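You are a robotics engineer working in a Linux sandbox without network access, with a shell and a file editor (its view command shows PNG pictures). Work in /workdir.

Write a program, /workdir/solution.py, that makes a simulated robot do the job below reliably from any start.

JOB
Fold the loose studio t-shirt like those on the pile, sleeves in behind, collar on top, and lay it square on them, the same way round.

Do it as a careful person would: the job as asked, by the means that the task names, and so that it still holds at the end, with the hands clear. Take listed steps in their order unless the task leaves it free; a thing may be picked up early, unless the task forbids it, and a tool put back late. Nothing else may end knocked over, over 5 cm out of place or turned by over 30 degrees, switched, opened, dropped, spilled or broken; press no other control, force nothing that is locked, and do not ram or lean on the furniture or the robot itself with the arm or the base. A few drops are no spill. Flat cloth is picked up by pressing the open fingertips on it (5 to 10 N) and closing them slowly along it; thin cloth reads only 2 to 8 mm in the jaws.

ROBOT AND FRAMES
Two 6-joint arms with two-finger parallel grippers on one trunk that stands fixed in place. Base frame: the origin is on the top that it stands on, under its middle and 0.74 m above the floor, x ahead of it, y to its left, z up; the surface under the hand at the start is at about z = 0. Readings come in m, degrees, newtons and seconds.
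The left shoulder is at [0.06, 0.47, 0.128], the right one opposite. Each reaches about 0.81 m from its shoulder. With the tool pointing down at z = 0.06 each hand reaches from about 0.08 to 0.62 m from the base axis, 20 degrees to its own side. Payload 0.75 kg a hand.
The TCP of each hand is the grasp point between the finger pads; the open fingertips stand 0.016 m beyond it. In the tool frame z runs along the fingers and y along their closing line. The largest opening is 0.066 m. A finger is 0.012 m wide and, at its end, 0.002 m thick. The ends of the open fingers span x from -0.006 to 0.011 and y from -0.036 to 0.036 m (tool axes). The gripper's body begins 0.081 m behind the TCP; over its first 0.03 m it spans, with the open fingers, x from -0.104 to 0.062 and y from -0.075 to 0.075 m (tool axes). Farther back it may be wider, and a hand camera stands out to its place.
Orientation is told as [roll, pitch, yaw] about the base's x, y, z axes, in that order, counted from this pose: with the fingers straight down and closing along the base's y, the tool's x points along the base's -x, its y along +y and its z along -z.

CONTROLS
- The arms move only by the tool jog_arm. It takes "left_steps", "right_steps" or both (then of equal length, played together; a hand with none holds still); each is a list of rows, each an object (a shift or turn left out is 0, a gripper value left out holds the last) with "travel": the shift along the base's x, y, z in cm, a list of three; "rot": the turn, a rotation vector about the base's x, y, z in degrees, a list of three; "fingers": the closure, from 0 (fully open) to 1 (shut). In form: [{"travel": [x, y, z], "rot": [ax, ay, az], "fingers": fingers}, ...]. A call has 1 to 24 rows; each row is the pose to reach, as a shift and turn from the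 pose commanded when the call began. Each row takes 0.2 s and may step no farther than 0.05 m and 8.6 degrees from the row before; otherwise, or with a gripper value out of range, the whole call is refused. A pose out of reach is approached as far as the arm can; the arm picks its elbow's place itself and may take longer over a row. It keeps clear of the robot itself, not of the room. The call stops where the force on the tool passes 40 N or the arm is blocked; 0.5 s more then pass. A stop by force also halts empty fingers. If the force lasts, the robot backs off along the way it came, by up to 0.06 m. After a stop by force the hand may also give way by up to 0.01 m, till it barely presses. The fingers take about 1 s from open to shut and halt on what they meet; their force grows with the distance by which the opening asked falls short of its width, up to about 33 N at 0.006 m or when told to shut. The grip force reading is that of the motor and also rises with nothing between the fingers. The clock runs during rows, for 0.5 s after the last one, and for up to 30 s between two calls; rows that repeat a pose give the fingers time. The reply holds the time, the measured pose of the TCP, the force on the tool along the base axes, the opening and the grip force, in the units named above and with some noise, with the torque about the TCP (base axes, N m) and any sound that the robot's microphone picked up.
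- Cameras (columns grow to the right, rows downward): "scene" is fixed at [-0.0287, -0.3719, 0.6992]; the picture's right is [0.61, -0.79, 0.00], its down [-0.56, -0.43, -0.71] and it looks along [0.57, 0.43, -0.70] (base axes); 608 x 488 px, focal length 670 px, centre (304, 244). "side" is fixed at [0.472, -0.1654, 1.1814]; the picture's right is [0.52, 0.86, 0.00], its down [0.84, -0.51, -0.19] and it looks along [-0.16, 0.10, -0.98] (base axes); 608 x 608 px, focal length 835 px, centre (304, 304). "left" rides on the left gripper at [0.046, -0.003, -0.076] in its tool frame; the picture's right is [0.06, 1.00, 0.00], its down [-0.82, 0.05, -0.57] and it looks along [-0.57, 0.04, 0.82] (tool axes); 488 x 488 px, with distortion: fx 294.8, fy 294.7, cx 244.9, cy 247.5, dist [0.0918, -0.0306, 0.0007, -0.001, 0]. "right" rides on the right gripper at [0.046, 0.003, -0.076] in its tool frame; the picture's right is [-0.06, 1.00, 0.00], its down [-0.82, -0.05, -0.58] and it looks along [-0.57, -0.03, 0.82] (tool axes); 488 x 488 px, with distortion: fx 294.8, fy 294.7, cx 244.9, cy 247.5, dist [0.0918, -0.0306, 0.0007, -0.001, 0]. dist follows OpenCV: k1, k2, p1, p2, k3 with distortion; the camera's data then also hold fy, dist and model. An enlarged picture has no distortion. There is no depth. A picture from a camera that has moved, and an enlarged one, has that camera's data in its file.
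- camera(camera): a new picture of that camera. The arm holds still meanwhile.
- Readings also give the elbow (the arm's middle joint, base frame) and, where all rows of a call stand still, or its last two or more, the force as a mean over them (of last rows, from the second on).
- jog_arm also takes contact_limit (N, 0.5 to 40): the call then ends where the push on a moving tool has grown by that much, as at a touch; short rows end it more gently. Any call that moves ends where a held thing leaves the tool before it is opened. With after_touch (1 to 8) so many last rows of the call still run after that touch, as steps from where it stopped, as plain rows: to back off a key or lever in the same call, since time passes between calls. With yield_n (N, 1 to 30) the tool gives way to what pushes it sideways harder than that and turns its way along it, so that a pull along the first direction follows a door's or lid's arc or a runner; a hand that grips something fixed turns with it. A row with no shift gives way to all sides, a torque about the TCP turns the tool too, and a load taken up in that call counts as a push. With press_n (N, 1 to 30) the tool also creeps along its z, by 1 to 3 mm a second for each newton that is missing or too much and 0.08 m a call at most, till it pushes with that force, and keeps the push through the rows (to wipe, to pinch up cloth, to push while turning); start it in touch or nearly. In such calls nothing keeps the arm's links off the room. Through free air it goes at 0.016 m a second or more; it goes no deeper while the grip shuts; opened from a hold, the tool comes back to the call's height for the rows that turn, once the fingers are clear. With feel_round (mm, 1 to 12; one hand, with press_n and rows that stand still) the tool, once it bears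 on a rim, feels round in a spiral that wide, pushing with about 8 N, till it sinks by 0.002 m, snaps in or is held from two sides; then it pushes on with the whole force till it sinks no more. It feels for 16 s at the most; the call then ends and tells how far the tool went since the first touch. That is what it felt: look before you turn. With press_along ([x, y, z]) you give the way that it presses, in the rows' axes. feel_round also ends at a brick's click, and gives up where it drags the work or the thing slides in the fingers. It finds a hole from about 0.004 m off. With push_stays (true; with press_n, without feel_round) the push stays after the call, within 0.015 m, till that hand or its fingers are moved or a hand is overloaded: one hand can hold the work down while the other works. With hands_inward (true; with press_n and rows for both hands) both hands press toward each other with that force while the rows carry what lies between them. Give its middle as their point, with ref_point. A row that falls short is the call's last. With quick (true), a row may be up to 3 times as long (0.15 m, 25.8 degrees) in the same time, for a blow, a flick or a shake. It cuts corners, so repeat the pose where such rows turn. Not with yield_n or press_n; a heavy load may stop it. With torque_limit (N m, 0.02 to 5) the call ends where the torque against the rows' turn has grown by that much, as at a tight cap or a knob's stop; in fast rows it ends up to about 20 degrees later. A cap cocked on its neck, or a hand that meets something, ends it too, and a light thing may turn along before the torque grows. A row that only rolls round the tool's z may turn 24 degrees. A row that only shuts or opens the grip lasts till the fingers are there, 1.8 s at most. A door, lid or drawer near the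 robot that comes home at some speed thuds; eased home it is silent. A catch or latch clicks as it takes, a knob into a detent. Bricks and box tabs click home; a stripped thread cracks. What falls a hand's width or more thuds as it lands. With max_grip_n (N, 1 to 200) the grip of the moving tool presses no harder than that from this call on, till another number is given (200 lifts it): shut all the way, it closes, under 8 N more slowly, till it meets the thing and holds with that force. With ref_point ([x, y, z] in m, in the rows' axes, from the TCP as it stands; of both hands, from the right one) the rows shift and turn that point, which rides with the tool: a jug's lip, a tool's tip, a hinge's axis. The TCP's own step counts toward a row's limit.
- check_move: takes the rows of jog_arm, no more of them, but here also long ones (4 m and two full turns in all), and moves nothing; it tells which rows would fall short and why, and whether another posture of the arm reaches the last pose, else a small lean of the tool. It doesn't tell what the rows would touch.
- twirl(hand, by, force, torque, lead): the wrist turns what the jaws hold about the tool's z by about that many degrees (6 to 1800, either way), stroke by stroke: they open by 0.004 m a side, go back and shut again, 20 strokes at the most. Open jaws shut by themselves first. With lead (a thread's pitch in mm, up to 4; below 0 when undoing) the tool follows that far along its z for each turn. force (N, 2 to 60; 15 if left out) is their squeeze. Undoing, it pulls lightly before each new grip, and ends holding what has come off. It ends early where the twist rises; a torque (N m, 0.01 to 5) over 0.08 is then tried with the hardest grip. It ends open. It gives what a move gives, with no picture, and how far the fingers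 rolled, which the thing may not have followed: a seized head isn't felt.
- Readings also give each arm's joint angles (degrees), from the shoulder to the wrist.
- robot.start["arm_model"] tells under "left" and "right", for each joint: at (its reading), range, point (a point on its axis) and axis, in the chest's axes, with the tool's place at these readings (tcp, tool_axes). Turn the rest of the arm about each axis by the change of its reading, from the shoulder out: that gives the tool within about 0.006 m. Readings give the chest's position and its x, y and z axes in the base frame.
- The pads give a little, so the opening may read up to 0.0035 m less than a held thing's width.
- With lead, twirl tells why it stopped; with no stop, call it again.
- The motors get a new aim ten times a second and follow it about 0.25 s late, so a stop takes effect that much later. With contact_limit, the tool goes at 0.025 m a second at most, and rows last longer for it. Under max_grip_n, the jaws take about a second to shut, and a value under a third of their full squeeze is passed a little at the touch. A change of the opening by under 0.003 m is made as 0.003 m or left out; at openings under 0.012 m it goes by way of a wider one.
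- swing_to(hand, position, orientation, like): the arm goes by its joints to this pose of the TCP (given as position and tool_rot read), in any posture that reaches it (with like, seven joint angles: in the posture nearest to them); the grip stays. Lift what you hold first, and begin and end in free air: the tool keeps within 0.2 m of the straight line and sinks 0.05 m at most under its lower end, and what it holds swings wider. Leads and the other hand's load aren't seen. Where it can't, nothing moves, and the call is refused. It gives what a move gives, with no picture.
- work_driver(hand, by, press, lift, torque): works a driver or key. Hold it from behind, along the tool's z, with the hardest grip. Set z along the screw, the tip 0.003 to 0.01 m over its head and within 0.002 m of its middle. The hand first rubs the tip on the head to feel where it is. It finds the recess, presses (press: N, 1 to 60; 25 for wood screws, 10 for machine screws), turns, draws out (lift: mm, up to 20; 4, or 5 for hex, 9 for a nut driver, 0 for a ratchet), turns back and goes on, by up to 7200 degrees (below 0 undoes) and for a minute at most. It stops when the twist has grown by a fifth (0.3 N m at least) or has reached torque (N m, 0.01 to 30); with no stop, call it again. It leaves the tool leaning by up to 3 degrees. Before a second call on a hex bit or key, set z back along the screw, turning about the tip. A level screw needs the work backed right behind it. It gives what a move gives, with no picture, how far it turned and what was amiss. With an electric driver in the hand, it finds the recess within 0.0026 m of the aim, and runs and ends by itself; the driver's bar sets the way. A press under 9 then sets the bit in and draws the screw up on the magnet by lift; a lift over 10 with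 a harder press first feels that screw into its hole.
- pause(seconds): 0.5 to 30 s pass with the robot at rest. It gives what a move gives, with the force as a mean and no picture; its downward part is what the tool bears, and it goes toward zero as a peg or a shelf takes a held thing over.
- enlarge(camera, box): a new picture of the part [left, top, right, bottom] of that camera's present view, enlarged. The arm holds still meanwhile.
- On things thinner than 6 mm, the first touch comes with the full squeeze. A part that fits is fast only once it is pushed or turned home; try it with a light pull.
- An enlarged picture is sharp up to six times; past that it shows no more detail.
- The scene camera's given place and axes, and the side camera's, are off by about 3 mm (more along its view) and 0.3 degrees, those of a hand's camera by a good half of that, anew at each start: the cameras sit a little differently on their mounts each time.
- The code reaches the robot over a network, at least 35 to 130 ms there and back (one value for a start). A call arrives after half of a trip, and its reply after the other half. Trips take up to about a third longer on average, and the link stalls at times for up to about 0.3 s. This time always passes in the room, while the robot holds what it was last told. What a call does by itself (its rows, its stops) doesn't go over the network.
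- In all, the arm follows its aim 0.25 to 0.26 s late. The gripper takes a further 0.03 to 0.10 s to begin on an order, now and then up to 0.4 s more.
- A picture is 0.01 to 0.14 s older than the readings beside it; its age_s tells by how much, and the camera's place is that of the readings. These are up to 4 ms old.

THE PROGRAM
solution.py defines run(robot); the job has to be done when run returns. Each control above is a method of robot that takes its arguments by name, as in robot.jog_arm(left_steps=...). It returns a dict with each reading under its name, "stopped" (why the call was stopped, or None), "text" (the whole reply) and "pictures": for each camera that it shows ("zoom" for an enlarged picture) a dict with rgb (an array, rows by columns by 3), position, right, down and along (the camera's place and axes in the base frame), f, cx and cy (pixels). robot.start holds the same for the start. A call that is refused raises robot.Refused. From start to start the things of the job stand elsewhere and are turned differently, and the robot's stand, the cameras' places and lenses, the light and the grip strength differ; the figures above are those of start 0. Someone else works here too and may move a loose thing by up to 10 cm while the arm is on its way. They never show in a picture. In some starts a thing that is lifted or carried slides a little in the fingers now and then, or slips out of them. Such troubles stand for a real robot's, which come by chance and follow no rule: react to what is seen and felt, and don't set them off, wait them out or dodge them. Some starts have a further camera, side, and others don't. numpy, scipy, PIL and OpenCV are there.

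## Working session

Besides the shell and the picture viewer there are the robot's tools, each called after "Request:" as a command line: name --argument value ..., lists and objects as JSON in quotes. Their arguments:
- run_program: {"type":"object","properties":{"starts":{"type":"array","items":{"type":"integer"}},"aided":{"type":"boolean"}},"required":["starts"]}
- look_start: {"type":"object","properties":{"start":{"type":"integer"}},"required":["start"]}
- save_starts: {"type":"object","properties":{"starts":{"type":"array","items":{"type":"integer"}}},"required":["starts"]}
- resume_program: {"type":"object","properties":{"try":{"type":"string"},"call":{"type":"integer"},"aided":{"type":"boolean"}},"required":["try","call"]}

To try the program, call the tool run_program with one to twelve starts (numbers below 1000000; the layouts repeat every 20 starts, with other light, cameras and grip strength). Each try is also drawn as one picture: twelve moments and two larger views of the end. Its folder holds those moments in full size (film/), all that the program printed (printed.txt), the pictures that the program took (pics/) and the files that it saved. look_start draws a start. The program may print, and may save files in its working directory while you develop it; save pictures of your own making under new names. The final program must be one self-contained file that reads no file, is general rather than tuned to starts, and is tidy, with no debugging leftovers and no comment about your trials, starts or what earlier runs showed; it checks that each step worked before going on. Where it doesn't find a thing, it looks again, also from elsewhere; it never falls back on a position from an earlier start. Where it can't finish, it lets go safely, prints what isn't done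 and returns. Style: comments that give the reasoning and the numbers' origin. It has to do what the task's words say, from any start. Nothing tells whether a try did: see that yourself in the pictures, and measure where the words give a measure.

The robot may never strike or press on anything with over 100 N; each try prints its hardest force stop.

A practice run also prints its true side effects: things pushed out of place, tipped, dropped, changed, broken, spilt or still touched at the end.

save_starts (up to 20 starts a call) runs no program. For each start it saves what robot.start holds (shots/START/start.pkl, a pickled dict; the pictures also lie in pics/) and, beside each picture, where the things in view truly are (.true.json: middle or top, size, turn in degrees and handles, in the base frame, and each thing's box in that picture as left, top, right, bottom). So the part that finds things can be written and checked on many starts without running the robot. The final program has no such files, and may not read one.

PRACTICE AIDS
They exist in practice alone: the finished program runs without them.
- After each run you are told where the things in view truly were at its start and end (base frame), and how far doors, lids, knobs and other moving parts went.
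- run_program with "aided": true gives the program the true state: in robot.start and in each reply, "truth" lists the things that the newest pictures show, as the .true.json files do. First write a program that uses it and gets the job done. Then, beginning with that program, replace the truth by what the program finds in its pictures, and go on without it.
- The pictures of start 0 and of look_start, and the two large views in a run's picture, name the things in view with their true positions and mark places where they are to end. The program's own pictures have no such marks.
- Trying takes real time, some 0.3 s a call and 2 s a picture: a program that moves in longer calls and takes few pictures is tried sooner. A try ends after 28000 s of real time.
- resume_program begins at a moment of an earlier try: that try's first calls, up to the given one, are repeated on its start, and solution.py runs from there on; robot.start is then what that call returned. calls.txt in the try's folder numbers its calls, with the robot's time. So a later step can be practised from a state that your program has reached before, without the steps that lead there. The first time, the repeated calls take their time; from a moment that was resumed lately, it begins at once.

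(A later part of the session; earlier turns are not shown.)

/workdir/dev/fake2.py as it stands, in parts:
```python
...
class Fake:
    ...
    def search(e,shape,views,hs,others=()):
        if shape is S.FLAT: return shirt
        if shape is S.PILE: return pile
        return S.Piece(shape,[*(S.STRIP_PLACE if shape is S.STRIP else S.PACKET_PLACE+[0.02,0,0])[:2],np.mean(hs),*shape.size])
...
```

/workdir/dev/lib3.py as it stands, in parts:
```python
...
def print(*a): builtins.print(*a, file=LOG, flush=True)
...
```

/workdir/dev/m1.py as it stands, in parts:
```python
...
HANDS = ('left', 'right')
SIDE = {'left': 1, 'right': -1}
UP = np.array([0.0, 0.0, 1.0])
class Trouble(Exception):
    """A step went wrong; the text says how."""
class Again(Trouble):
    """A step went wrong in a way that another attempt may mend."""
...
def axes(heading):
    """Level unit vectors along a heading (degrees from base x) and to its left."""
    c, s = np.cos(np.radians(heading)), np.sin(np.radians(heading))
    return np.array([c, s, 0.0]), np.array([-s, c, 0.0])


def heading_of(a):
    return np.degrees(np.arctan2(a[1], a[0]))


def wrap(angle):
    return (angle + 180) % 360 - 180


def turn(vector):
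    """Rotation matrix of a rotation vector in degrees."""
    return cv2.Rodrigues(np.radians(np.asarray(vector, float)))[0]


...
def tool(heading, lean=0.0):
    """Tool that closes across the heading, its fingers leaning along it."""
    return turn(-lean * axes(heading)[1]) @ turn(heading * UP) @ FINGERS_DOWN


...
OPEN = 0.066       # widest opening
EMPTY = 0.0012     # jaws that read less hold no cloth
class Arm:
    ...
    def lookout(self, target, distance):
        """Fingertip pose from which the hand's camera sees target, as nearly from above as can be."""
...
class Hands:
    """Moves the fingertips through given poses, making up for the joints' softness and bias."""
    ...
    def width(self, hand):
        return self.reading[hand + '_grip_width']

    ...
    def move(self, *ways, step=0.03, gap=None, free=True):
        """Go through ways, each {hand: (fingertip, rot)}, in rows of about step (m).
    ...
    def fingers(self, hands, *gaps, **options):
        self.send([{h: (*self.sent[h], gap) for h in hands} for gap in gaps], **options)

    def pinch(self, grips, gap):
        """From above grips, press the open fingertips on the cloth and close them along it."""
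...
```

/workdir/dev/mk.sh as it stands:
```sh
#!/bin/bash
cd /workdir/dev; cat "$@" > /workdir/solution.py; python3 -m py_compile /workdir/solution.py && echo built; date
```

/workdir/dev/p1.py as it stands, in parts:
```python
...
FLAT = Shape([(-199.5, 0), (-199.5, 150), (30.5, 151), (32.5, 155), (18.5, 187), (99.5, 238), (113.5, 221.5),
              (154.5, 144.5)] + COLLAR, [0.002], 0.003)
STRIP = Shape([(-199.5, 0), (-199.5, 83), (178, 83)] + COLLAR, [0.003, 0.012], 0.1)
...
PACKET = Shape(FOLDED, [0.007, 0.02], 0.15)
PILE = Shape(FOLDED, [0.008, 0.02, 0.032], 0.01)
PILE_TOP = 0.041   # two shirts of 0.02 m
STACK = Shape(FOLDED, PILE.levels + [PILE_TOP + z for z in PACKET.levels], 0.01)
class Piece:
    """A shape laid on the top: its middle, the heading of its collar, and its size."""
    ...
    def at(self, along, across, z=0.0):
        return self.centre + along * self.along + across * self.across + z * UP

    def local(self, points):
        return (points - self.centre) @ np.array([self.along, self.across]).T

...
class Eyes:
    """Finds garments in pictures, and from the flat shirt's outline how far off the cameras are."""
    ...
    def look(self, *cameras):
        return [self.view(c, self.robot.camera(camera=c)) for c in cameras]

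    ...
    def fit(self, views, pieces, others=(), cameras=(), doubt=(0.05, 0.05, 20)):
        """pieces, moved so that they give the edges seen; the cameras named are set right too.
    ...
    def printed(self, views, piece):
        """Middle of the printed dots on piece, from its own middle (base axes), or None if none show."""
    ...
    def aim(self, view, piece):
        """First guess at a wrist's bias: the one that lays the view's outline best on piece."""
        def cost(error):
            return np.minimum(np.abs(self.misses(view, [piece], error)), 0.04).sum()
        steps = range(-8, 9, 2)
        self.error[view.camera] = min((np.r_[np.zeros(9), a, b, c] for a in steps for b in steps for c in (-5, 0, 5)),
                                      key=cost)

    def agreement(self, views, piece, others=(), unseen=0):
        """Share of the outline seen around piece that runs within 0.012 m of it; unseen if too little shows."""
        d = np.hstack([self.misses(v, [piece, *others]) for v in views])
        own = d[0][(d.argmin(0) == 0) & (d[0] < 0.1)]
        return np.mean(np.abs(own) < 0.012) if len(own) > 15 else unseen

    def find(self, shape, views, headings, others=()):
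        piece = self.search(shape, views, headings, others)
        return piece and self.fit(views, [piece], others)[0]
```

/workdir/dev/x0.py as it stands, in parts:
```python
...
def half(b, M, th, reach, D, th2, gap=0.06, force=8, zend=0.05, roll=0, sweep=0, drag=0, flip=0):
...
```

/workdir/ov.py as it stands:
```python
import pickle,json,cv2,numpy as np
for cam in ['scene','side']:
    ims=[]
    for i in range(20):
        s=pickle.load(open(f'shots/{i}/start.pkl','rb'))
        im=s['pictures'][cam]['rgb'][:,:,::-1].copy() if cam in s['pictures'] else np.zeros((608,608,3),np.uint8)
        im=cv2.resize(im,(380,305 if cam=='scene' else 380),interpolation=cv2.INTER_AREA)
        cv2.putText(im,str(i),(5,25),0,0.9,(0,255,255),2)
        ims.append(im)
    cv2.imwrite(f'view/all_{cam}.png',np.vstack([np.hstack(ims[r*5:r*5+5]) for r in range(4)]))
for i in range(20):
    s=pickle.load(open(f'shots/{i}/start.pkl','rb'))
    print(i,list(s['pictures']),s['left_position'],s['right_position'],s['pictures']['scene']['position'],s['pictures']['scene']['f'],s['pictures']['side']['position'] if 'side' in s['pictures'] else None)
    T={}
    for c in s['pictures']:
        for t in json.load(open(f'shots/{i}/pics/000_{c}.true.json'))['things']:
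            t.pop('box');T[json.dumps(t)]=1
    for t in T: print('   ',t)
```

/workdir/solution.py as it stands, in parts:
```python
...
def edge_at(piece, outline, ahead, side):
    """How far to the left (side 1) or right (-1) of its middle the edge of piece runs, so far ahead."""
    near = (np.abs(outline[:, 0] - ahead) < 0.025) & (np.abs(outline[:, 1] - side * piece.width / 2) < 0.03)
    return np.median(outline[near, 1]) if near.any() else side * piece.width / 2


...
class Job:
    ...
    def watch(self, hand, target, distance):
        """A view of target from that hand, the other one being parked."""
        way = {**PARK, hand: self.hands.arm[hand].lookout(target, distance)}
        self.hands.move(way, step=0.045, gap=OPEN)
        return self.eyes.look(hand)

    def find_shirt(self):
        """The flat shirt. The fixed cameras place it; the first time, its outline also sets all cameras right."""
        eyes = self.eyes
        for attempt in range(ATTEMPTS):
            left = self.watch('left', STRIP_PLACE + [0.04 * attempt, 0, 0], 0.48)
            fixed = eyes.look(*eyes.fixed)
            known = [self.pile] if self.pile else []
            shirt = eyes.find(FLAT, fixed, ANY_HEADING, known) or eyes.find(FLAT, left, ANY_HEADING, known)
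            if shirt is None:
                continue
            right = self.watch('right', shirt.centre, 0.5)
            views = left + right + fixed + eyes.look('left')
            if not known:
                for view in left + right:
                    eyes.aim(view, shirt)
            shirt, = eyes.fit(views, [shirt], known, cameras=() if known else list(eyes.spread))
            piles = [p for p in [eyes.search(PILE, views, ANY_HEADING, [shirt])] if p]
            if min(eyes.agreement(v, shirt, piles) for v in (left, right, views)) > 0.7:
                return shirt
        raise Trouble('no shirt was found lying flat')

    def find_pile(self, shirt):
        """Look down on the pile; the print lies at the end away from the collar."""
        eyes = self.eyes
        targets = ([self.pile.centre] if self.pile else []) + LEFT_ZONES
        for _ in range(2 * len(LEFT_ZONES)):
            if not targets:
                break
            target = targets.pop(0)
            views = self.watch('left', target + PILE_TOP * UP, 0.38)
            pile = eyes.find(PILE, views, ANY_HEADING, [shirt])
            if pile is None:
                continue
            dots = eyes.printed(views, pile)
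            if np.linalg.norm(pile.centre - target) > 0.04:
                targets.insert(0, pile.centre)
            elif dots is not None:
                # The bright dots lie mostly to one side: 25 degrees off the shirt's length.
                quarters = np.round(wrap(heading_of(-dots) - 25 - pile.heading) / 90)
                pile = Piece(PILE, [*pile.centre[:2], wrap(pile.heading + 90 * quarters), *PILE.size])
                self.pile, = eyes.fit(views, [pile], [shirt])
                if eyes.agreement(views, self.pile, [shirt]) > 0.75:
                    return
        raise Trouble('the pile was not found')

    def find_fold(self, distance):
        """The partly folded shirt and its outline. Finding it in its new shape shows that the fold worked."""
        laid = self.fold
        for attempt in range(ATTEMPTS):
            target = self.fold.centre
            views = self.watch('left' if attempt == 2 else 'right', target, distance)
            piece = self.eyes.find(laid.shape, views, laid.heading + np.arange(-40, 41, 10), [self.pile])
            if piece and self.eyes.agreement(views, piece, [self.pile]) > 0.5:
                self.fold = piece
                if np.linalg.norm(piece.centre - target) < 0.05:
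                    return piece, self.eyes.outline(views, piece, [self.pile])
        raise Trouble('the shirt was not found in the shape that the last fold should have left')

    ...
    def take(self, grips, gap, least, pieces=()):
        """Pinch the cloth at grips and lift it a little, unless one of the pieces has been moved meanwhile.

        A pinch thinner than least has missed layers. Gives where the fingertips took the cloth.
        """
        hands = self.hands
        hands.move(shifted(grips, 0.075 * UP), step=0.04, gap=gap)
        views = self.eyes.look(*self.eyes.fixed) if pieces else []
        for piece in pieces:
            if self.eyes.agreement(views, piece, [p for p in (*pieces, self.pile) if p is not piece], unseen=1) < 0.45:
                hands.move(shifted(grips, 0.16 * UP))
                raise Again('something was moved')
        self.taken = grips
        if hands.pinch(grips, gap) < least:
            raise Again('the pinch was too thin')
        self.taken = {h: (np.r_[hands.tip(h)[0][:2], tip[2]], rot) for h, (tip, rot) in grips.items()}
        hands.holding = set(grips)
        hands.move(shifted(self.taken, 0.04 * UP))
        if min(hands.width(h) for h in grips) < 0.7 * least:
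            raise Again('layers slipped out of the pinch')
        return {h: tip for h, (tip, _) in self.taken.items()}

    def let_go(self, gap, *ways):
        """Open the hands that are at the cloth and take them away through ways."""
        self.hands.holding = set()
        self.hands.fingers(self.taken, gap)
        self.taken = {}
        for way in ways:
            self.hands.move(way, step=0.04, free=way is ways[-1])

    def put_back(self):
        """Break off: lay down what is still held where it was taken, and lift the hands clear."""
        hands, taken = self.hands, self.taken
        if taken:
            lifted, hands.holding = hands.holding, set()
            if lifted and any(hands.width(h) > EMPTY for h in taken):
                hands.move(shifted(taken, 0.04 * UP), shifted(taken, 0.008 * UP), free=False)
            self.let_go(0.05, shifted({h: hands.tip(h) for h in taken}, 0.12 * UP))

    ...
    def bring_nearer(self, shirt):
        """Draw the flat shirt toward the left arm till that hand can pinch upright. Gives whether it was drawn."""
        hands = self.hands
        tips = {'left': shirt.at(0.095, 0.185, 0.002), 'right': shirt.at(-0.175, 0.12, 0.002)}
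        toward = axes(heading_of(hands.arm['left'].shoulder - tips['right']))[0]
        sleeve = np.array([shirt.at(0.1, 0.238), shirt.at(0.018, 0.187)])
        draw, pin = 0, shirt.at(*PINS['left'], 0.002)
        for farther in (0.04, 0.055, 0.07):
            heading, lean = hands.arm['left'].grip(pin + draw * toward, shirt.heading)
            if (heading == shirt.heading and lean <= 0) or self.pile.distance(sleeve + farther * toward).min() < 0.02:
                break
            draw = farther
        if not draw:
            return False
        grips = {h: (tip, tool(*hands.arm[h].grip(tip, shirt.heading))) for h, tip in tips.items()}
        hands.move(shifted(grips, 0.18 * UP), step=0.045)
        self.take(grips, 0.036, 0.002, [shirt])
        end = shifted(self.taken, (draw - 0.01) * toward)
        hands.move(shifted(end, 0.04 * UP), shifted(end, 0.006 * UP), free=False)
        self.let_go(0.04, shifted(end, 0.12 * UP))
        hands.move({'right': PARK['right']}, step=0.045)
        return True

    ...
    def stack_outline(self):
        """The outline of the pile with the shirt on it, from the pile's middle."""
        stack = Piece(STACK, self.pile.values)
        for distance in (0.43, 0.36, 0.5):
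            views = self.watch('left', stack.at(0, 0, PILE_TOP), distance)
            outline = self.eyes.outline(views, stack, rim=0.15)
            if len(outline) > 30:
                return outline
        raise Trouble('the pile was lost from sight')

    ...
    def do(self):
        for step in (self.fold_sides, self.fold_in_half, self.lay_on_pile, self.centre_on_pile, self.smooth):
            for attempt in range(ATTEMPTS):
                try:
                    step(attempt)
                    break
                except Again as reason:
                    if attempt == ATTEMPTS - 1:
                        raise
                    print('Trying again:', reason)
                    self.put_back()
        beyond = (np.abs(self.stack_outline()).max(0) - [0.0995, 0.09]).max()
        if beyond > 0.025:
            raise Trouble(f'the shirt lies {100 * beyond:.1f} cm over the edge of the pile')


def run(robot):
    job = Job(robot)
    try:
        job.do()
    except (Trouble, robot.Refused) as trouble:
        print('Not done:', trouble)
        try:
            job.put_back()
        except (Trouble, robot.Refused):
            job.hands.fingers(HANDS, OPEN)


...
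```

```bash
cd /workdir/dev; cat dbg1.py; echo ------; cat x1.py; echo ------; cat fake2.py; echo -----; cat common.py; echo ----; cat ov.py
```

```text
# ===== practice only =====
import pickle, time
np.set_printoptions(precision=4, suppress=True, linewidth=200)
LOG = open('log.txt', 'w'); DUMP = []; TR = {}
def log(*a): print(*a, file=LOG, flush=True)
def say(*a): print(*a); log(*a)
def mm(*a): return np.round(1000 * np.hstack(a)).astype(int)
def wrapm(cls, name, after):
    f = getattr(cls, name)
    def g(self, *a, **k):
        r = f(self, *a, **k); after(self, r, *a, **k); return r
    setattr(cls, name, g)
def _send(b, r, rows, **o):
    n = [l for l in b.reading['text'].split('\n') if not l.startswith(('left_', 'right_', 'chest', 'clock', 'left joints', 'right joints', 'stops so far', 'hardest press', 'stopped in'))]
    if b.reading['stopped'] or (n and not o): say('NOTE %.1f' % b.reading['clock'], str(b.reading['stopped'])[:80], str(n)[:150])
def _move(b, r, *ways, **k):
    log('t=%.1f' % b.reading['clock'], *[f"{h} {mm(p)} err={mm(b.tip(h)[0] - p)} w={b.width(h)} q={b.angles(h).round()}" for h, (p, _) in ways[-1].items()])
def _view(e, v, camera, reply):
    for t in reply.get('truth', []):
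        if 'own_corners' in t: TR['shirt'] = t
        elif t.get('size', [0])[0] == 0.18 and t['centre'][2] > 0.02: TR['pile'] = t
    import sys
    f = sys._getframe(); tag = None
    while f and not tag:
        n = f.f_code.co_name
        if n in ('find_shirt', 'find_pile', 'take', 'stack_outline'): tag = {'stack_outline': 'inspect'}.get(n, n)
        if n == 'find_fold': tag = 'strip' if f.f_locals['laid'].shape is STRIP else 'packet'
        f = f.f_back
    DUMP.append(dict(tag=tag, camera=camera, angles=v.angles, clock=e.hands.reading['clock'], error=dict(e.error), truth=reply.get('truth'), pic={k: x for k, x in reply['pictures'][camera].items() if k != 'rgb'}))
    pickle.dump(DUMP, open('dump.pkl', 'wb'))
def tpile():
    t = TR['pile']; return Piece(PILE, [*t['centre'][:2], (t['yaw'] + 180) % 180 - 90, 0.199, 0.18])
def rel(p, q): return np.array([(np.array(q) - p.centre) @ p.along, (np.array(q) - p.centre) @ p.across])
def tshirt(p):
    if 'shirt' not in TR: return ''
    T = TR['shirt']; return 'top %d box %s own %s neck %s' % (1000 * T['top_z'], ''.join(str(mm(rel(p, q))) for q in T['corners']), ''.join(str(mm(rel(p, q))) for q in T['own_corners']), mm(rel(p, T['neck'])))
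def desc(p): return '(%d %d) %.1f L %d W %d' % (*mm(p.centre[:2]), p.heading, *mm(p.length, p.width))
def dpile(p): return '' if 'pile' not in TR else 'err %s %.1f' % (mm(rel(tpile(), p.centre)), p.heading - tpile().heading)
wrapm(Hands, 'send', _send); wrapm(Hands, 'move', _move); wrapm(Eyes, 'view', _view)
wrapm(Hands, 'pinch', lambda b, r, g, *a: (say('pinch', *[b.width(h) for h in g]), log('   tips', *[mm(b.tip(h)[0] - g[h][0]) for h in g])))
_ag = Eyes.agreement
wrapm(Eyes, 'agreement', lambda e, r, v, p, *a, **k: log('agree %.2f' % r, [(x.camera, round(float(_ag(e, [x], p, *a)), 2)) for x in v]))
wrapm(Job, 'find_shirt', lambda j, r: log('shirt', desc(r), tshirt(r), *[j.hands.bias[h].round(1) for h in HANDS]))
wrapm(Job, 'find_pile', lambda j, r, s: (log('pile', desc(j.pile), dpile(j.pile)), TR.update(p0=j.pile, t0='pile' in TR and tpile())))
wrapm(Job, 'find_fold', lambda j, r, *a: (say('S' if r[0].shape is STRIP else 'P', *mm(r[0].length, r[0].width)), log('   ', desc(r[0]), tshirt(r[0]))))
def _inspect(j, r, *a):
    say('seen', mm(r[:, 0].min(), r[:, 0].max(), r[:, 1].max(), r[:, 1].min()))
    if 'pile' in TR:
        log('    pile', dpile(j.pile), 'truly moved', mm(rel(TR['t0'], tpile().centre)), '%.0f' % (tpile().heading - TR['t0'].heading), 'in true pile frame:', tshirt(tpile()))
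wrapm(Job, 'stack_outline', _inspect)
wrapm(Arm, 'grip', lambda a, r, tip, heading: log('grip', mm(tip), round(r[0] - heading), r[1]))
LAY = np.array([(0.431, -0.164), (0.427, -0.1), (0.302, -0.11), (0.431, -0.099), (0.379, -0.144), (0.42, -0.084), (0.32, -0.099), (0.412, -0.194), (0.369, -0.095), (0.426, -0.149), (0.42, -0.146), (0.427, -0.15), (0.37, -0.194), (0.398, -0.153), (0.392, -0.082), (0.349, -0.095), (0.35, -0.132), (0.423, -0.089), (0.457, -0.147), (0.433, -0.141)])
def layout(robot):
    T = [t for t in robot.start.get('truth', []) if 'own_corners' in t]
    return int(np.argmin(np.linalg.norm(LAY - T[0]['centre'][:2], axis=1))) if T else -1
def vary(k): pass
_run = run
def run(robot):
    import traceback
    try: import os, re; vary(int((re.findall(r'start(\d+)', os.getcwd()) or [0])[0])); _run(robot)
    except Exception: t = traceback.format_exc(); log(t); print('CRASH', t[-250:])
------

def vary(k):
    p = int(k in (429, 433, 439, 425, 446, 438))
    say('path', p); X.update(path=p, ztop=0.215 if p else 0.223)
------
# smoke test with an ideal kinematic robot and perception replaced by expected places
import sys, numpy as np, os, importlib.util
sys.path.insert(0,'/workdir/dev'); from common import load, frame
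os.makedirs('/tmp/fk',exist_ok=True); os.chdir('/tmp/fk')
spec=importlib.util.spec_from_file_location('sol','/workdir/solution.py'); S=importlib.util.module_from_spec(spec); spec.loader.exec_module(S)
from scipy.spatial.transform import Rotation
S.say=S.log
class Fake:
    class Refused(Exception): pass
    def __init__(s,i):
        st,s.sh,s.pl=load(i); s.i=i; s.start=st; s.r=dict(st); s.r['text']=''; s.r['stopped']=None
        b=S.Hands(s); s.arm=b.arm; s.cmd=dict(b.sent); s.q={h:b.angles(h) for h in S.HANDS}; s.warn={}
        for h in S.HANDS: s.r[h+'_grip_width']=0.006
    def note(s,k,*a):
        if k not in s.warn: s.warn[k]=1; print('  ',s.i,*k,*a)
    def jog_arm(s,left_steps=None,right_steps=None,**kw):
        s.r=dict(s.r); n=len(left_steps or right_steps); t=int(s.r['clock']//10*10); assert n<=24
        base=dict(s.cmd)
        for k in range(n):
            for h,rows in (('left',left_steps),('right',right_steps)):
                if not rows: continue
                w=rows[k]; p0,r0=base[h]; lp,lr=s.cmd[h]
                p=p0+np.array(w['travel'])/100; r=S.turn(w['rot'])@r0
                assert np.linalg.norm(p-lp)<=0.05 and np.linalg.norm(S.turn_between(lr,r))<=8.6
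                q0=s.q[h]; s.q[h]=q=s.arm[h].follow(s.q[h],p,r)
                if abs(q-q0).max()>26 or abs(q[5])>165 or abs(q[3])>165 or abs(q[4])<10 or abs(q[4])>123 or q[1]<-19: s.note(('joint',h,t),p.round(3),q.round())
                if np.linalg.norm(s.arm[h].chain(s.q[h])[0]-p)>0.003: s.note(('far',h,t),p)
                el=s.arm[h].chain(q)[2][2]
                if abs(el[1])>0.53: s.note(('elbow',h,t),el.round(3))
                s.cmd[h]=(p,r); s.r[h+'_position']=p; s.r[h+'_tool_rot']=Rotation.from_matrix(r@S.FINGERS_DOWN).as_euler('xyz',degrees=True)
                a=np.array(s.r[h+'_joint angles'],float); a[s.arm[h].joints]=s.q[h]; s.r[h+'_joint angles']=a
            pts={}
            for h in S.HANDS:
                p,r=s.cmd[h]; P=s.arm[h].chain(s.q[h])[2]
                pts[h]=np.array([p+r@[x,y,z] for x in (-0.05,0.062) for y in (-0.075,0,0.075) for z in (-0.081,-0.13)]+[p+r@[0,y,0.016] for y in (-0.035,0.035)]+[P[2]+(P[4]-P[2])*k for k in (0.3,0.6,0.8,1)])
            d=np.linalg.norm(pts['left'][:,None]-pts['right'][None],axis=2).min()
            if d<0.06: s.note(('close',t),round(d,3),s.cmd['left'][0].round(3),s.cmd['right'][0].round(3))
            for h in S.HANDS:
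                if np.hypot(*pts[h][:,:2].T).min()<0.058: s.note(('trunk',h,t),s.cmd[h][0].round(3))
        s.r['clock']+=0.2*n+0.5
        return s.r
def bn(g,j,sh):
    global shirt
    rec=[]; lg=j.let_go; j.let_go=lambda gap,*w:(rec.append(w[0]['right'][0]-j.taken['right'][0]),lg(gap,*w)); r=g(j,sh); del j.let_go
    if r: d=rec[0][:2]; d=d*(1+0.01/np.linalg.norm(d)); shirt=S.Piece(S.FLAT,sh.values+[*d,0,0,0]); print('   drawn',d.round(3),j.slants(shirt),round(sh.heading))
    return r
for i in sys.argv[1:]:
    f=Fake(int(i)%20); o,u,v=frame(f.sh); t=f.pl[-1]
    shirt=S.Piece(S.FLAT,[*(o+0.1995*u),S.heading_of(u),*S.FLAT.size]); pile=S.Piece(S.PILE,[*t['centre'][:2],(t['yaw']+180)%180-90,*S.PILE.size])
    E=S.Eyes; E.look=lambda e,*c:[]; E.aim=lambda *a:0; E.outline=lambda e,v,p,*a,**k:np.array([[u,w] for u in np.linspace(-0.09,0.09,20) for w in (-0.085,0.085)])+([0,0.025*(-1)**(int(i)//20)] if p.shape is S.STACK else 0); E.agreement=lambda *a,**k:1; E.fit=lambda e,v,p,*a,**k:p
    E.printed=lambda e,v,p:-0.06*S.axes(p.heading+25)[0]
    def search(e,shape,views,hs,others=()):
        if shape is S.FLAT: return shirt
        if shape is S.PILE: return pile
        return S.Piece(shape,[*(S.STRIP_PLACE if shape is S.STRIP else S.PACKET_PLACE+[0.02,0,0])[:2],np.mean(hs),*shape.size])
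    E.search=search
    S.vary=(lambda v:(lambda k:v(int(i))))(getattr(S,"vary0",None) or S.__dict__.setdefault("vary0",S.vary)) if hasattr(S,"vary") else None
    S.Job.bring_nearer=(lambda g:(lambda j,sh:bn(g,j,sh)))(S.__dict__.setdefault('bn0',S.Job.bring_nearer))
    S.run(f); print(i,round(f.r['clock']))
-----
import pickle,json,cv2,numpy as np,glob,os
np.set_printoptions(precision=4, suppress=True, linewidth=200)
def load(i):
    s=pickle.load(open(f'/workdir/shots/{i}/start.pkl','rb'))
    sh=None;piles={}
    for c in s['pictures']:
        for t in json.load(open(f'/workdir/shots/{i}/pics/000_{c}.true.json'))['things']:
            if 'own_corners' in t: sh=t
            elif 'size' in t: piles[t['centre'][2]]=t
    return s,sh,[piles[k] for k in sorted(piles)]
def loadpic(f):
    p=json.load(open(f[:-4]+'.json'))
    p={k:(np.array(v) if isinstance(v,list) else v) for k,v in p.items()}
    p['rgb']=cv2.imread(f)[:,:,::-1].copy(); return p
def frame(sh):
    c=np.array(sh['own_corners'])[:,:2]; n=np.array(sh['neck'][:2])
    o=(c[0]+c[1])/2; d=(c[0]-c[1])+(c[3]-c[2]); v=d/np.linalg.norm(d); u=np.array([v[1],-v[0]])
    return o,u,v
def project(p,X):
    R=np.array([p['right'],p['down'],p['along']]); Y=(X-p['position'])@R.T
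    x,y=Y[...,0]/Y[...,2],Y[...,1]/Y[...,2]
    if 'dist' in p:
        k1,k2,p1,p2,k3=p['dist']; r2=np.minimum(x*x+y*y,2.2); g=1+k1*r2+k2*r2*r2+k3*r2**3
        x,y=x*g+2*p1*x*y+p2*(r2+2*x*x),y*g+p1*(r2+2*y*y)+2*p2*x*y
    out=np.stack([x*p['f']+p['cx'],y*p.get('fy',p['f'])+p['cy']],-1)
    out[Y[...,2]<=0.01]=-1000
    return out
def ortho(p,o,u,v,ur,vr,res=0.001,z=0.002):
    a=np.arange(ur[1],ur[0],-res); b=np.arange(vr[1],vr[0],-res)
    A,B=np.meshgrid(a,b,indexing='ij')
    X=np.concatenate([o+A[...,None]*u+B[...,None]*v,np.full(A.shape+(1,),z)],-1)
    m=project(p,X).astype(np.float32)-0.5
    return cv2.remap(p['rgb'],m[...,0],m[...,1],cv2.INTER_CUBIC)
----
# ov.py RUN starts half spec... ; spec = cam:k:(x,y,z|P|R) using the run's calibrated camera
import sys, os, importlib.util
from common import *
spec=importlib.util.spec_from_file_location('sol','/workdir/dev/_mp.py'); 
open('/workdir/dev/_mp.py','w').write(open('/workdir/dev/m1.py').read()+open('/workdir/dev/p1.py').read())
S=importlib.util.module_from_spec(spec); spec.loader.exec_module(S)
class Run:
    def __init__(s,pre,st):
        s.dir=f'/workdir/runs/{pre}_start{st}'; s.D=pickle.load(open(s.dir+'/dump.pkl','rb'))
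        fs=[f for f in sorted(glob.glob(s.dir+'/pics/*.png')) if not os.path.basename(f).startswith('000')]
        for d,f in zip(s.D,fs): d['file']=f; assert d['camera'] in f
        class R: start=load(int(st)%20)[0]
        s.hands=S.Hands(R); s.eyes=S.Eyes(R,s.hands)
    def pick(s,cam,k):
        if k[0].isalpha():
            tag=k.rstrip('-0123456789'); k=k[len(tag):] or '0'
            return [d for d in s.D if d['camera']==cam and d.get('tag')==tag][int(k)]
        return [d for d in s.D if d['camera']==cam][int(k)]
    def view(s,d):
        p=loadpic(d['file']); s.eyes.error=dict(d['error']); return S.View(d['camera'],p,d['angles'])
    def pic(s,d):
        p=loadpic(d['file']); v=S.View.__new__(S.View); v.camera=d['camera']; v.angles=d['angles']; v.place=p['position']; v.axes=np.array([p[k] for k in ('right','down','along')]).T
        pl,fr=s.eyes.stand(v,d['error'][d['camera']]); p.update(position=pl,right=fr[:,0],down=fr[:,1],along=fr[:,2]); return p
    def truth(s,d):
        sh=pl=None
        for e in s.D:
            for t in e['truth'] or []:
                if 'own_corners' in t: sh=t
                elif t.get('size',[0])[0]==0.18 and t['centre'][2]>0.02: pl=t
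            if e is d: break
        return sh,pl
if __name__=='__main__':
  pre=sys.argv[1]; starts=sys.argv[2].split(','); half=float(sys.argv[3]); per=int(os.environ.get('PER',6)); n=int(os.environ.get('N',300)); blocks=[]
  RS={s:Run(pre,s) for s in starts}
  for b0 in range(0,len(starts),per):
    for sp in sys.argv[4:]:
      cam,k,where=sp.split(':'); row=[]
      for s in starts[b0:b0+per]:
        im=np.zeros((n,n,3),np.uint8)
        try:
            R=RS[s]; d=R.pick(cam,k); p=R.pic(d); yaw=0; sh,pl=R.truth(d)
            if where=='P':
                pl=pl or load(int(s)%20)[2][-1]; c=np.array(pl['centre'][:2]); z=0.055; yaw=(pl['yaw']+180)%180-90
            elif where!='R': c=np.array([float(x) for x in where.split(',')]); z=c[2]; c=c[:2]
            if where=='R': im=cv2.resize(p['rgb'][:,:,::-1],(n,n),interpolation=cv2.INTER_AREA)
            else:
                t=np.radians(yaw); u=np.array([np.cos(t),np.sin(t)]); v=np.array([-u[1],u[0]])
                im=ortho(p,c,u,v,(-half,half),(-half,half),2*half/n,z)[:n,:n,::-1].copy()
            im=np.clip(im*(215/np.percentile(im,90)),0,255).astype(np.uint8)
            if where!='R':
                px=lambda q:(int(n/2-(np.array(q[:2])-c)@v*n/2/half),int(n/2-(np.array(q[:2])-c)@u*n/2/half))
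                if where=='P': cv2.rectangle(im,px(c+0.0995*u+0.09*v),px(c-0.0995*u-0.09*v),(0,200,0),1)
                if sh:
                    for j,q in enumerate(sh['own_corners']): cv2.circle(im,px(q),3,[(0,0,255),(0,0,255),(0,255,255),(0,255,255)][j],1)
            var=open(R.dir+'/printed.txt').readline().strip()
            cv2.putText(im,s+' '+var[:12],(4,16),0,0.5,(0,0,255),1)
        except IndexError: pass
        row.append(im)
      while len(row)<per: row.append(row[0]*0)
      blocks.append(np.hstack(row))
  cv2.imwrite('/workdir/view/m.png',np.vstack(blocks))
```

```bash
cd /workdir/dev; cat > h0.py <<'EOF'
"""Folds the loose t-shirt like those on the pile and lays it square on them.

The shirt lies face up and has to end face up, so every fold goes underneath:
1. Both hands pinch the left fold line and lift the shirt. Its right side, hanging lowest, is laid
   face down, the body is drawn back over it, and the left side is dragged under: a strip remains.
2. The strip is lifted by its middle and laid down with the collar half on top of the hem half.
3. The left hand tows this packet onto the pile, centres it if need be, and pats it flat.
Each step begins by finding the shirt in the shape that the step before must have left.

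Lengths are in m and angles in degrees. A garment's "along" points to its collar, its "across" to the left of that.
"""
EOF
cat > j1.py <<'EOF'

# ----------------------------------------------------------------- the job

ANY_HEADING = range(-180, 180, 10)
ATTEMPTS = 4

# The folds are laid where both arms reach the whole length of the shirt, well short of the pile.
STRIP_PLACE = np.array([0.335, -0.075, 0.0])
PACKET_PLACE = np.array([0.335, -0.05, 0.0])
# An idle hand waits out of the other one's way and view.
PARK = {'left': (np.array([0.32, 0.24, 0.22]), tool(-45)), 'right': (np.array([0.3, -0.33, 0.22]), tool(40))}
# Looks at these places cover the part of the top on which the left hand can lay something down.
LEFT_ZONES = [np.array([x, y, 0.0]) for x, y in ((0.28, 0.24), (0.42, 0.24), (0.2, 0.2), (0.35, 0.4))]

# Where the hands pinch the flat shirt, as (along, across): by the hem and by the shoulder, just inside the left
# edge of a strip as wide as the pile. Jaws opened to PIN_GAP gather a pleat thick enough to carry the shirt.
PINS = {'left': (-0.1835, 0.075), 'right': (0.1585, 0.068)}
PIN_GAP = 0.042
# The pins' way down from their highest point, as (across, up) from the strip's middle. In the first OUTWARD rows
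# they go to the right, so that the hanging right side lands face down up to its fold line. In the others they come
# back on an arc about that line, which lays the body over it and drags the left side, hanging from the pins, under.
# The shoulder's arc is the higher one, since its sleeve has to trail instead of crumpling.
SWING = {
    'left': [(0.06, 0.297), (-0.034, 0.217), (-0.103, 0.161), (-0.147, 0.125), (-0.115, 0.12),
             (-0.069, 0.084), (-0.033, 0.047), (0.006, 0.032), (0.042, 0.026), (0.073, 0.016)],
    'right': [(0.06, 0.297), (-0.034, 0.217), (-0.095, 0.168), (-0.132, 0.14), (-0.1, 0.137),
              (-0.061, 0.116), (-0.026, 0.098), (0.008, 0.07), (0.038, 0.041), (0.063, 0.016)]}
OUTWARD = 4

INSET = 0.029      # wide open jaws this far inside an edge have one fingertip just beyond it: they take all layers
GATHER = 0.018     # closing there draws the rest of the packet this far toward the hand
PILE_HALF = np.array([0.0995, 0.09])       # half the flat shirt's length folded once; half the pile's width
TOLERANCE = 0.025                          # of the edges of a neat stack


def edge_at(piece, outline, ahead, side):
    """How far to the left (side 1) or right (-1) of its middle the edge of piece runs, so far ahead."""
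    near = (np.abs(outline[:, 0] - ahead) < 0.025) & (np.abs(outline[:, 1] - side * piece.width / 2) < 0.03)
    return np.median(outline[near, 1]) if near.any() else side * piece.width / 2


def shifted(way, shift):
    return {h: (tip + shift, rot) for h, (tip, rot) in way.items()}


class Job:
    def __init__(self, robot):
        self.hands = Hands(robot)
        self.eyes = Eyes(robot, self.hands)
        self.pile = None
        self.fold = None        # the partly folded shirt, as last seen or laid
        self.span = None        # the widest measure of the folded shirt
        self.taken = {}         # where the hands that are at the cloth took it

    # ---- looking

    def watch(self, hand, target, distance):
        """A view of target from that hand, the other one being parked."""
        way = {**PARK, hand: self.hands.arm[hand].lookout(target, distance)}
        self.hands.move(way, step=0.045, gap=OPEN)
        return self.eyes.look(hand)

    def find_shirt(self):
        """The flat shirt. The fixed cameras place it; until the pile is known its outline also sets them all right."""
        eyes = self.eyes
        for attempt in range(ATTEMPTS):
            left = self.watch('left', STRIP_PLACE + [0.04 * attempt, 0, 0], 0.48)
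            fixed = eyes.look(*eyes.fixed)
            known = [self.pile] if self.pile else []
            shirt = eyes.find(FLAT, fixed, ANY_HEADING, known) or eyes.find(FLAT, left, ANY_HEADING, known)
            if shirt is None:
                continue
            right = self.watch('right', shirt.centre, 0.5)
            views = left + right + fixed + eyes.look('left')
            if not known:
                for view in left + right:
                    eyes.aim(view, shirt)
            shirt, = eyes.fit(views, [shirt], known, cameras=() if known else list(eyes.spread))
            piles = [p for p in [eyes.search(PILE, views, ANY_HEADING, [shirt])] if p]
            if min(eyes.agreement(v, shirt, piles) for v in (left, right, views)) > 0.7:
                return shirt
        raise Trouble('no shirt was found lying flat')

    def find_pile(self, shirt):
        """Look down on the pile; the print lies at the end away from the collar."""
        eyes = self.eyes
        targets = ([self.pile.centre] if self.pile else []) + LEFT_ZONES
        for _ in range(2 * len(LEFT_ZONES)):
            if not targets:
                break
            target = targets.pop(0)
            views = self.watch('left', target + PILE_TOP * UP, 0.38)
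            pile = eyes.find(PILE, views, ANY_HEADING, [shirt])
            if pile is None:
                continue
            dots = eyes.printed(views, pile)
            if np.linalg.norm(pile.centre - target) > 0.04:
                targets.insert(0, pile.centre)
            elif dots is not None:
                # The bright dots lie mostly to one side: 25 degrees off the shirt's length.
                quarters = np.round(wrap(heading_of(-dots) - 25 - pile.heading) / 90)
                pile = Piece(PILE, [*pile.centre[:2], wrap(pile.heading + 90 * quarters), *PILE.size])
                self.pile, = eyes.fit(views, [pile], [shirt])
                if eyes.agreement(views, self.pile, [shirt]) > 0.75:
                    return
        raise Trouble('the pile was not found')

    def find_fold(self, distance):
        """The partly folded shirt and its outline. Finding it in its new shape shows that the fold worked."""
        laid = self.fold
        for attempt in range(ATTEMPTS):
            target = self.fold.centre
            views = self.watch('left' if attempt == 2 else 'right', target, distance)
            piece = self.eyes.find(laid.shape, views, laid.heading + np.arange(-40, 41, 10), [self.pile])
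            if piece and self.eyes.agreement(views, piece, [self.pile]) > 0.5:
                self.fold = piece
                if np.linalg.norm(piece.centre - target) < 0.05:
                    return piece, self.eyes.outline(views, piece, [self.pile])
        raise Trouble('the shirt was not found in the shape that the last fold should have left')

    def stack_outline(self):
        """The outline of the pile with the shirt on it, from the pile's middle."""
        stack = Piece(STACK, self.pile.values)
        for distance in (0.43, 0.36, 0.5):
            views = self.watch('left', stack.at(0, 0, PILE_TOP), distance)
            outline = self.eyes.outline(views, stack, rim=0.15)
            if len(outline) > 30:
                return outline
        raise Trouble('the pile was lost from sight')

    # ---- taking and letting go

    def take(self, grips, gap, least, pieces=()):
        """Pinch the cloth at grips and lift it a little, unless one of the pieces has been moved meanwhile.

        A pinch thinner than least has missed layers. Gives where the fingertips took the cloth.
        """
        hands = self.hands
        hands.move(shifted(grips, 0.075 * UP), step=0.04, gap=gap)
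        views = self.eyes.look(*self.eyes.fixed) if pieces else []
        for piece in pieces:
            others = [p for p in (*pieces, self.pile) if p is not piece]
            if self.eyes.agreement(views, piece, others, unseen=1) < 0.45:
                hands.move(shifted(grips, 0.16 * UP))
                raise Again('something was moved')
        self.taken = grips
        if hands.pinch(grips, gap) < least:
            raise Again('the pinch was too thin')
        self.taken = {h: (np.r_[hands.tip(h)[0][:2], tip[2]], rot) for h, (tip, rot) in grips.items()}
        hands.holding = set(grips)
        hands.move(shifted(self.taken, 0.04 * UP))
        if min(hands.width(h) for h in grips) < 0.7 * least:
            raise Again('layers slipped out of the pinch')
        return {h: tip for h, (tip, _) in self.taken.items()}

    def let_go(self, gap, *ways):
        """Open the hands that are at the cloth and take them away through ways."""
        self.hands.holding = set()
        self.hands.fingers(self.taken, gap)
        self.taken = {}
        for way in ways:
            self.hands.move(way, step=0.04, free=way is ways[-1])

    def put_back(self):
        """Break off: lay down what is still held where it was taken, and lift the hands clear."""
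        hands, taken = self.hands, self.taken
        if taken:
            lifted, hands.holding = hands.holding, set()
            if lifted and any(hands.width(h) > EMPTY for h in taken):
                hands.move(shifted(taken, 0.04 * UP), shifted(taken, 0.008 * UP), free=False)
            self.let_go(0.05, shifted({h: hands.tip(h) for h in taken}, 0.12 * UP))

    # ---- the steps

    def bring_nearer(self, shirt):
        """Draw the flat shirt toward the left arm till that hand can pinch upright. Gives whether it was drawn.

        A slanted pinch at the hem leaves its corner sticking out of the folds.
        """
        hands = self.hands
        # Drawn by the sleeve and the hem on the side that leads, the shirt stays flat.
        tips = {'left': shirt.at(0.095, 0.185, 0.002), 'right': shirt.at(-0.175, 0.12, 0.002)}
        toward = axes(heading_of(hands.arm['left'].shoulder - tips['right']))[0]
        cuff = np.array([shirt.at(0.1, 0.238), shirt.at(0.018, 0.187)])
        draw, pin = 0, shirt.at(*PINS['left'], 0.002)
        for farther in (0.04, 0.055, 0.07):
            heading, lean = hands.arm['left'].grip(pin + draw * toward, shirt.heading)
            upright = heading == shirt.heading and lean <= 0
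            if upright or self.pile.distance(cuff + farther * toward).min() < 0.02:
                break
            draw = farther
        if not draw:
            return False
        grips = {h: (tip, tool(*hands.arm[h].grip(tip, shirt.heading))) for h, tip in tips.items()}
        hands.move(shifted(grips, 0.18 * UP), step=0.045)
        self.take(grips, 0.036, 0.0015, [shirt])
        end = shifted(self.taken, (draw - 0.01) * toward)       # the pinch and the lift make up the rest
        hands.move(shifted(end, 0.04 * UP), shifted(end, 0.006 * UP), free=False)
        self.let_go(0.04, shifted(end, 0.12 * UP))
        hands.move({'right': PARK['right']}, step=0.045)
        return True

    def fold_sides(self, attempt):
        """Fold both sides with their sleeves in behind, leaving a strip at STRIP_PLACE with its collar ahead."""
        hands = self.hands
        shirt = self.find_shirt()
        self.find_pile(shirt)
        if self.bring_nearer(shirt):
            shirt = self.find_shirt()
        slants = {h: hands.arm[h].grip(shirt.at(*PINS[h], 0.002), shirt.heading) for h in HANDS}
        # Jaws that close at a slant are set farther in, so that both fingertips stay on the cloth.
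        inward = {h: SIDE[h] * PIN_GAP / 4 * abs(np.sin(np.radians(slants[h][0] - shirt.heading))) for h in HANDS}
        grips = {h: (shirt.at(*PINS[h], 0.002) + inward[h] * shirt.along, tool(*slants[h])) for h in HANDS}
        # The right hand comes in from its own side, clear of the left one.
        hands.move({h: (p + 0.18 * UP - 0.04 * (h == 'right') * shirt.across, r) for h, (p, r) in grips.items()},
                   step=0.045)
        taken = self.take(grips, PIN_GAP + 0.004 * attempt, 0.0024, [shirt])
        # The hands keep the fold line between them just taut.
        pins = {h: shirt.local(taken[h])[0] + inward[h] - SIDE[h] * 0.002 for h in HANDS}

        def held(places, share=1.0):
            """The hands with their pins at places (across, up), that share of the way from the shirt to the strip."""
            centre = shirt.centre + share * (STRIP_PLACE - shirt.centre)
            along, across = axes((1 - share) * shirt.heading)
            way = {}
            for h, (side, z) in zip(HANDS, places):
                heading, lean = slants[h][0] - share * shirt.heading, slants[h][1]
                rot = tool(heading, lean)
                if h == 'left':     # leaned toward its own shoulder, it reaches the far end of the swing
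                    rot = turn(-18 * share * along) @ tool(heading, lean * (1 - share))
                way[h] = (centre + pins[h] * along + side * across + z * UP, rot)
            return way
        # From 0.35 m up the right sleeve, 0.31 m from the pins, hangs free.
        hands.move(*[held([(PINS[h][1] + share * (0.095 - PINS[h][1]), z) for h in HANDS], share)
                     for share, z in ((0.3, 0.142), (0.6, 0.222), (0.85, 0.292), (1, 0.35))], step=0.04)
        hands.fingers(HANDS, None, None, None)      # the cloth stops swaying
        swing = [held(places) for places in zip(*SWING.values())]
        hands.move(*swing[:OUTWARD])
        hands.move(*swing[OUTWARD:-1])
        hands.move(swing[-1], free=False)
        # Leaving outward draws the pleats open.
        self.let_go(0.03, held([(0.088, 0.047), (0.08, 0.047)]), held([(0.1, 0.112), (0.085, 0.112)]))
        self.fold = Piece(STRIP, [*STRIP_PLACE[:2], 0, *STRIP.size])

    def fold_in_half(self, attempt):
        """Fold the strip's hem half under its collar half, leaving a packet at PACKET_PLACE."""
        hands = self.hands
        strip, outline = self.find_fold(0.48)
        # Each attempt takes the edges at a slightly different place. All layers there read 0.005 m or more.
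        shift, inset, least = [(0, 0.021, 0.005), (-0.008, 0.026, 0.0044), (0.008, 0.018, 0.003),
                               (0, 0.024, 0.003)][attempt]
        # The collar half is made as long as the pile, less what the fold's rounding adds.
        ahead = strip.length / 2 - 0.191 + shift
        # The jaws close along the strip; leaning outward keeps the two hands' bodies apart.
        grips = {h: (strip.at(ahead, edge_at(strip, outline, ahead, SIDE[h]) - SIDE[h] * inset, 0.006),
                     tool(strip.heading - 90 * SIDE[h], 33)) for h in HANDS}
        hands.move({h: (strip.at(ahead, SIDE[h] * 0.19, 0.16), grips[h][1]) for h in HANDS}, step=0.045)
        taken = self.take(grips, 0.06, least, [strip])
        middle = (taken['left'] + taken['right']) / 2 * [1, 1, 0]
        reach = np.linalg.norm(taken['left'] - taken['right']) / 2
        heading = np.clip(self.pile.heading, -10, 20)       # like the pile, as far as both arms can turn it

        def held(ahead, z, roll=0, share=1.0, out=0.003):
            """The hands with the fold so far ahead of the packet's middle and so high, pulling outward by out."""
            yaw = share * (heading - strip.heading)
            along, across = axes(strip.heading + yaw)
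            centre = middle + share * (PACKET_PLACE - middle) + ahead * along + z * UP
            return {h: (centre + SIDE[h] * (reach + out) * across, turn(-roll * across) @ turn(yaw * UP) @ grips[h][1])
                    for h in HANDS}
        # Up till both halves just hang free: any higher and the sleeves spread. Then back and down on an arc,
        # so that the two ends land together and the cloth is laid out taut from them.
        hands.move(held(0.07, 0.14, share=0.5), held(0.2, 0.215))
        hands.move(held(0.1, 0.192), held(0.028, 0.15, 6), held(-0.025, 0.095, 12), held(-0.06, 0.042, 12),
                   step=0.049, free=False)
        # The fingers leave backward, which draws the pleat out into a plain fold.
        self.let_go(0.03, held(-0.11, 0.047, 12), held(-0.11, 0.087, 12, out=0.017), held(-0.11, 0.152, 12, out=0.1))
        self.fold = Piece(PACKET, [*PACKET_PLACE[:2], heading, *PACKET.size])

    def lay_on_pile(self, attempt):
        """Tow the packet by its left edge up onto the pile, which is beyond the right hand's reach."""
        hands = self.hands
        packet, outline = self.find_fold(0.4)
        self.span = np.ptp(outline[:, 1])
        self.find_pile(packet)
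        pile = self.pile
        # A towed packet swings in behind the hand, so the pinch lies on the line of the tow through its middle.
        slant = 0.7 * np.clip(wrap(heading_of(pile.centre - packet.centre) - heading_of(pile.across)), -20, 45)
        ahead = 0.002 - (packet.width / 2 - INSET) * np.tan(np.radians(slant))
        aside = edge_at(packet, outline, ahead, 1) - INSET
        # The slight lean puts the outer fingertip on the top while the inner one is on the packet.
        tip, rot = packet.at(ahead, aside, 0.006), turn(-5 * packet.along) @ tool(packet.heading)
        hands.move({'left': (tip + 0.18 * UP, rot)}, step=0.045)
        self.take({'left': (tip, rot)}, OPEN, 0.005 - 0.0007 * attempt, [packet, pile])
        # The heavier collar end lags by some 2.5 degrees and 0.004 m.
        onward = axes(pile.heading + slant + 2.5)[1]
        end = pile.at(ahead + 0.004, aside - GATHER)

        def held(short, z):
            return {'left': (end - short * onward + z * UP, turn((pile.heading - packet.heading) * UP) @ rot)}
        try:
            # High enough to ride over the pile's edge, low enough for the packet to keep its shape.
            hands.move(held(0.2, 0.075), held(0.13, 0.098), held(0.07, 0.11), held(0.03, 0.11), held(0.005, 0.085),
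                       held(0, 0.06), step=0.04, free=False)
        except Again:
            # A packet that slipped out well over the pile is left to the centring.
            if pile.distance(hands.tip('left')[0][None])[0] > -0.04:
                raise
        self.let_go(0.05, held(-0.02, 0.07), held(-0.02, 0.12))

    def centre_on_pile(self, attempt):
        """If the packet overhangs one side of the pile by nearly the tolerance, draw it over by its other edge."""
        hands, pile = self.hands, self.pile
        outline = self.stack_outline()
        ahead, farthest = outline[np.abs(outline[:, 1]).argmax()]
        side = -np.sign(farthest)
        # The other edge shows against the top only where it overhangs too; else it follows from the packet's width.
        other = (side * outline[:, 1]).max()
        other = other if other > PILE_HALF[1] + 0.007 else self.span - abs(farthest)
        shift = (abs(farthest) - other) / 2
        if abs(farthest) < PILE_HALF[1] + 0.8 * TOLERANCE or shift < 0.012:
            return
        tip = pile.at(np.clip(ahead / 2, -0.03, 0.03), side * (other - 0.008 - INSET), PILE_TOP + 0.006)
        grip = {'left': (tip, turn(-5 * side * pile.along) @ tool(*hands.arm['left'].grip(tip, pile.heading)))}
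        hands.move(shifted(grip, 0.14 * UP), step=0.045)
        self.take(grip, OPEN, 0.003)
        end = shifted(grip, side * (shift - 0.03) * pile.across)        # the pinch and the lift make up the rest
        hands.move(shifted(end, (0.03 + 0.4 * shift) * UP), shifted(end, 0.013 * UP), free=False)
        end = shifted(end, side * 0.02 * pile.across)
        self.let_go(0.05, shifted(end, 0.023 * UP), shifted(end, 0.08 * UP))

    def smooth(self, attempt):
        """Pat the shirt down to the thickness of those under it with the open fingertips."""
        pile = self.pile
        rot = tool(*self.hands.arm['left'].grip(pile.at(0, 0, PILE_TOP), pile.heading))
        spots = [(0.04, 0.04), (-0.01, 0.04), (-0.06, 0.04), (-0.06, -0.04), (-0.01, -0.04), (0.04, -0.04)]
        ways = [{'left': (pile.at(*spot, PILE_TOP + z), rot)} for spot in spots for z in (0.06, 0.012, 0.012, 0.06)]
        self.hands.move(shifted(ways[0], 0.04 * UP), step=0.045, gap=0.05)
        self.hands.move(*ways, step=0.025)

    def do(self):
        for step in (self.fold_sides, self.fold_in_half, self.lay_on_pile, self.centre_on_pile, self.smooth):
            for attempt in range(ATTEMPTS):
                try:
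                    step(attempt)
                    break
                except Again as reason:
                    if attempt == ATTEMPTS - 1:
                        raise
                    print('Trying again:', reason)
                    self.put_back()
        beyond = (np.abs(self.stack_outline()).max(0) - PILE_HALF).max()
        if beyond > TOLERANCE:
            raise Trouble(f'the stack stands out by {100 * beyond:.1f} cm from where the pile lay')


def run(robot):
    job = Job(robot)
    try:
        job.do()
    except (Trouble, robot.Refused) as trouble:
        print('Not done:', trouble)
        try:
            job.put_back()
        except (Trouble, robot.Refused):
            job.hands.fingers(HANDS, OPEN)
EOF
awk 'length>120{print FILENAME": "FNR": "length}' h0.py m1.py p1.py j1.py
python3 - <<'EOF'
# check the baked table equals the run-028 computation
import numpy as np
S={'left': [(0.018, 0.297), (-0.062, 0.217), (-0.117, 0.162), (-0.152, 0.127), (-0.119, 0.122),(-0.073, 0.097), (-0.037, 0.072), (0.003, 0.05), (0.039, 0.034), (0.07, 0.016)],
 'right': [(0.018, 0.297), (-0.062, 0.217), (-0.107, 0.172), (-0.132, 0.147), (-0.099, 0.143),(-0.058, 0.121), (-0.022, 0.102), (0.013, 0.072), (0.044, 0.042), (0.07, 0.016)]}
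n=np.array([0.004,0.009])
less = [(0, 0), (0, 0), (0.5, 0.5), (1, 1), (1.15, 0.85), (1.35, 0.65), (1.5, 0.5), (1.7, 0.3), (1.85, 0.15), (2, 0)]
taut = 0.035 * np.array([1, 0.6, 0.25] + [0] * 7); low = np.array([0, 0, 0, 0, 0, 0.012, 0.024, 0.017, 0.008, 0])
A=np.array([np.array(p)-np.outer(n,d)+[1.5*np.mean(n)+t,0]-[[0,l],[0,0]] for p,d,t,l in zip(zip(*S.values()),less,taut,low)])
print(A[:,0].round(4).tolist()); print(A[:,1].round(4).tolist())
EOF
./mk.sh h0.py m1.py p1.py j1.py dbg1.py; OMP_NUM_THREADS=1 python3 fake2.py $(seq 0 19) 2>&1 | tail -60
```

```text
[[0.0628, 0.297], [-0.0312, 0.217], [-0.1005, 0.16], [-0.1462, 0.123], [-0.1138, 0.1186], [-0.0686, 0.0824], [-0.0332, 0.046], [0.006, 0.0318], [0.0414, 0.0254], [0.0718, 0.016]]
[[0.0628, 0.297], [-0.0312, 0.217], [-0.093, 0.1675], [-0.1312, 0.138], [-0.0996, 0.1354], [-0.0604, 0.1152], [-0.0257, 0.0975], [0.0075, 0.0693], [0.0371, 0.0407], [0.0618, 0.016]]
built
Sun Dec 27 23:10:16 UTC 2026
CRASH ('   drawn',d.round(3),j.slants(shirt),round(sh.heading))
                                                                                                                                ^^^^^^^^
AttributeError: 'Job' object has no attribute 'slants'

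0 22
1 97
2 104
3 98
4 96
5 98
   6 trunk left 0 [0.06  0.148 0.271]
6 105
CRASH ('   drawn',d.round(3),j.slants(shirt),round(sh.heading))
                                                                                                                                ^^^^^^^^
AttributeError: 'Job' object has no attribute 'slants'

7 23
8 103
CRASH ('   drawn',d.round(3),j.slants(shirt),round(sh.heading))
                                                                                                                                ^^^^^^^^
AttributeError: 'Job' object has no attribute 'slants'

9 21
CRASH ('   drawn',d.round(3),j.slants(shirt),round(sh.heading))
                                                                                                                                ^^^^^^^^
AttributeError: 'Job' object has no attribute 'slants'

10 22
CRASH ('   drawn',d.round(3),j.slants(shirt),round(sh.heading))
                                                                                                                                ^^^^^^^^
AttributeError: 'Job' object has no attribute 'slants'

11 22
CRASH ('   drawn',d.round(3),j.slants(shirt),round(sh.heading))
                                                                                                                                ^^^^^^^^
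AttributeError: 'Job' object has no attribute 'slants'

12 21
CRASH ('   drawn',d.round(3),j.slants(shirt),round(sh.heading))
                                                                                                                                ^^^^^^^^
AttributeError: 'Job' object has no attribute 'slants'

13 22
14 99
15 102
16 100
17 101
CRASH ('   drawn',d.round(3),j.slants(shirt),round(sh.heading))
                                                                                                                                ^^^^^^^^
AttributeError: 'Job' object has no attribute 'slants'

18 21
CRASH ('   drawn',d.round(3),j.slants(shirt),round(sh.heading))
                                                                                                                                ^^^^^^^^
AttributeError: 'Job' object has no attribute 'slants'

19 21
```

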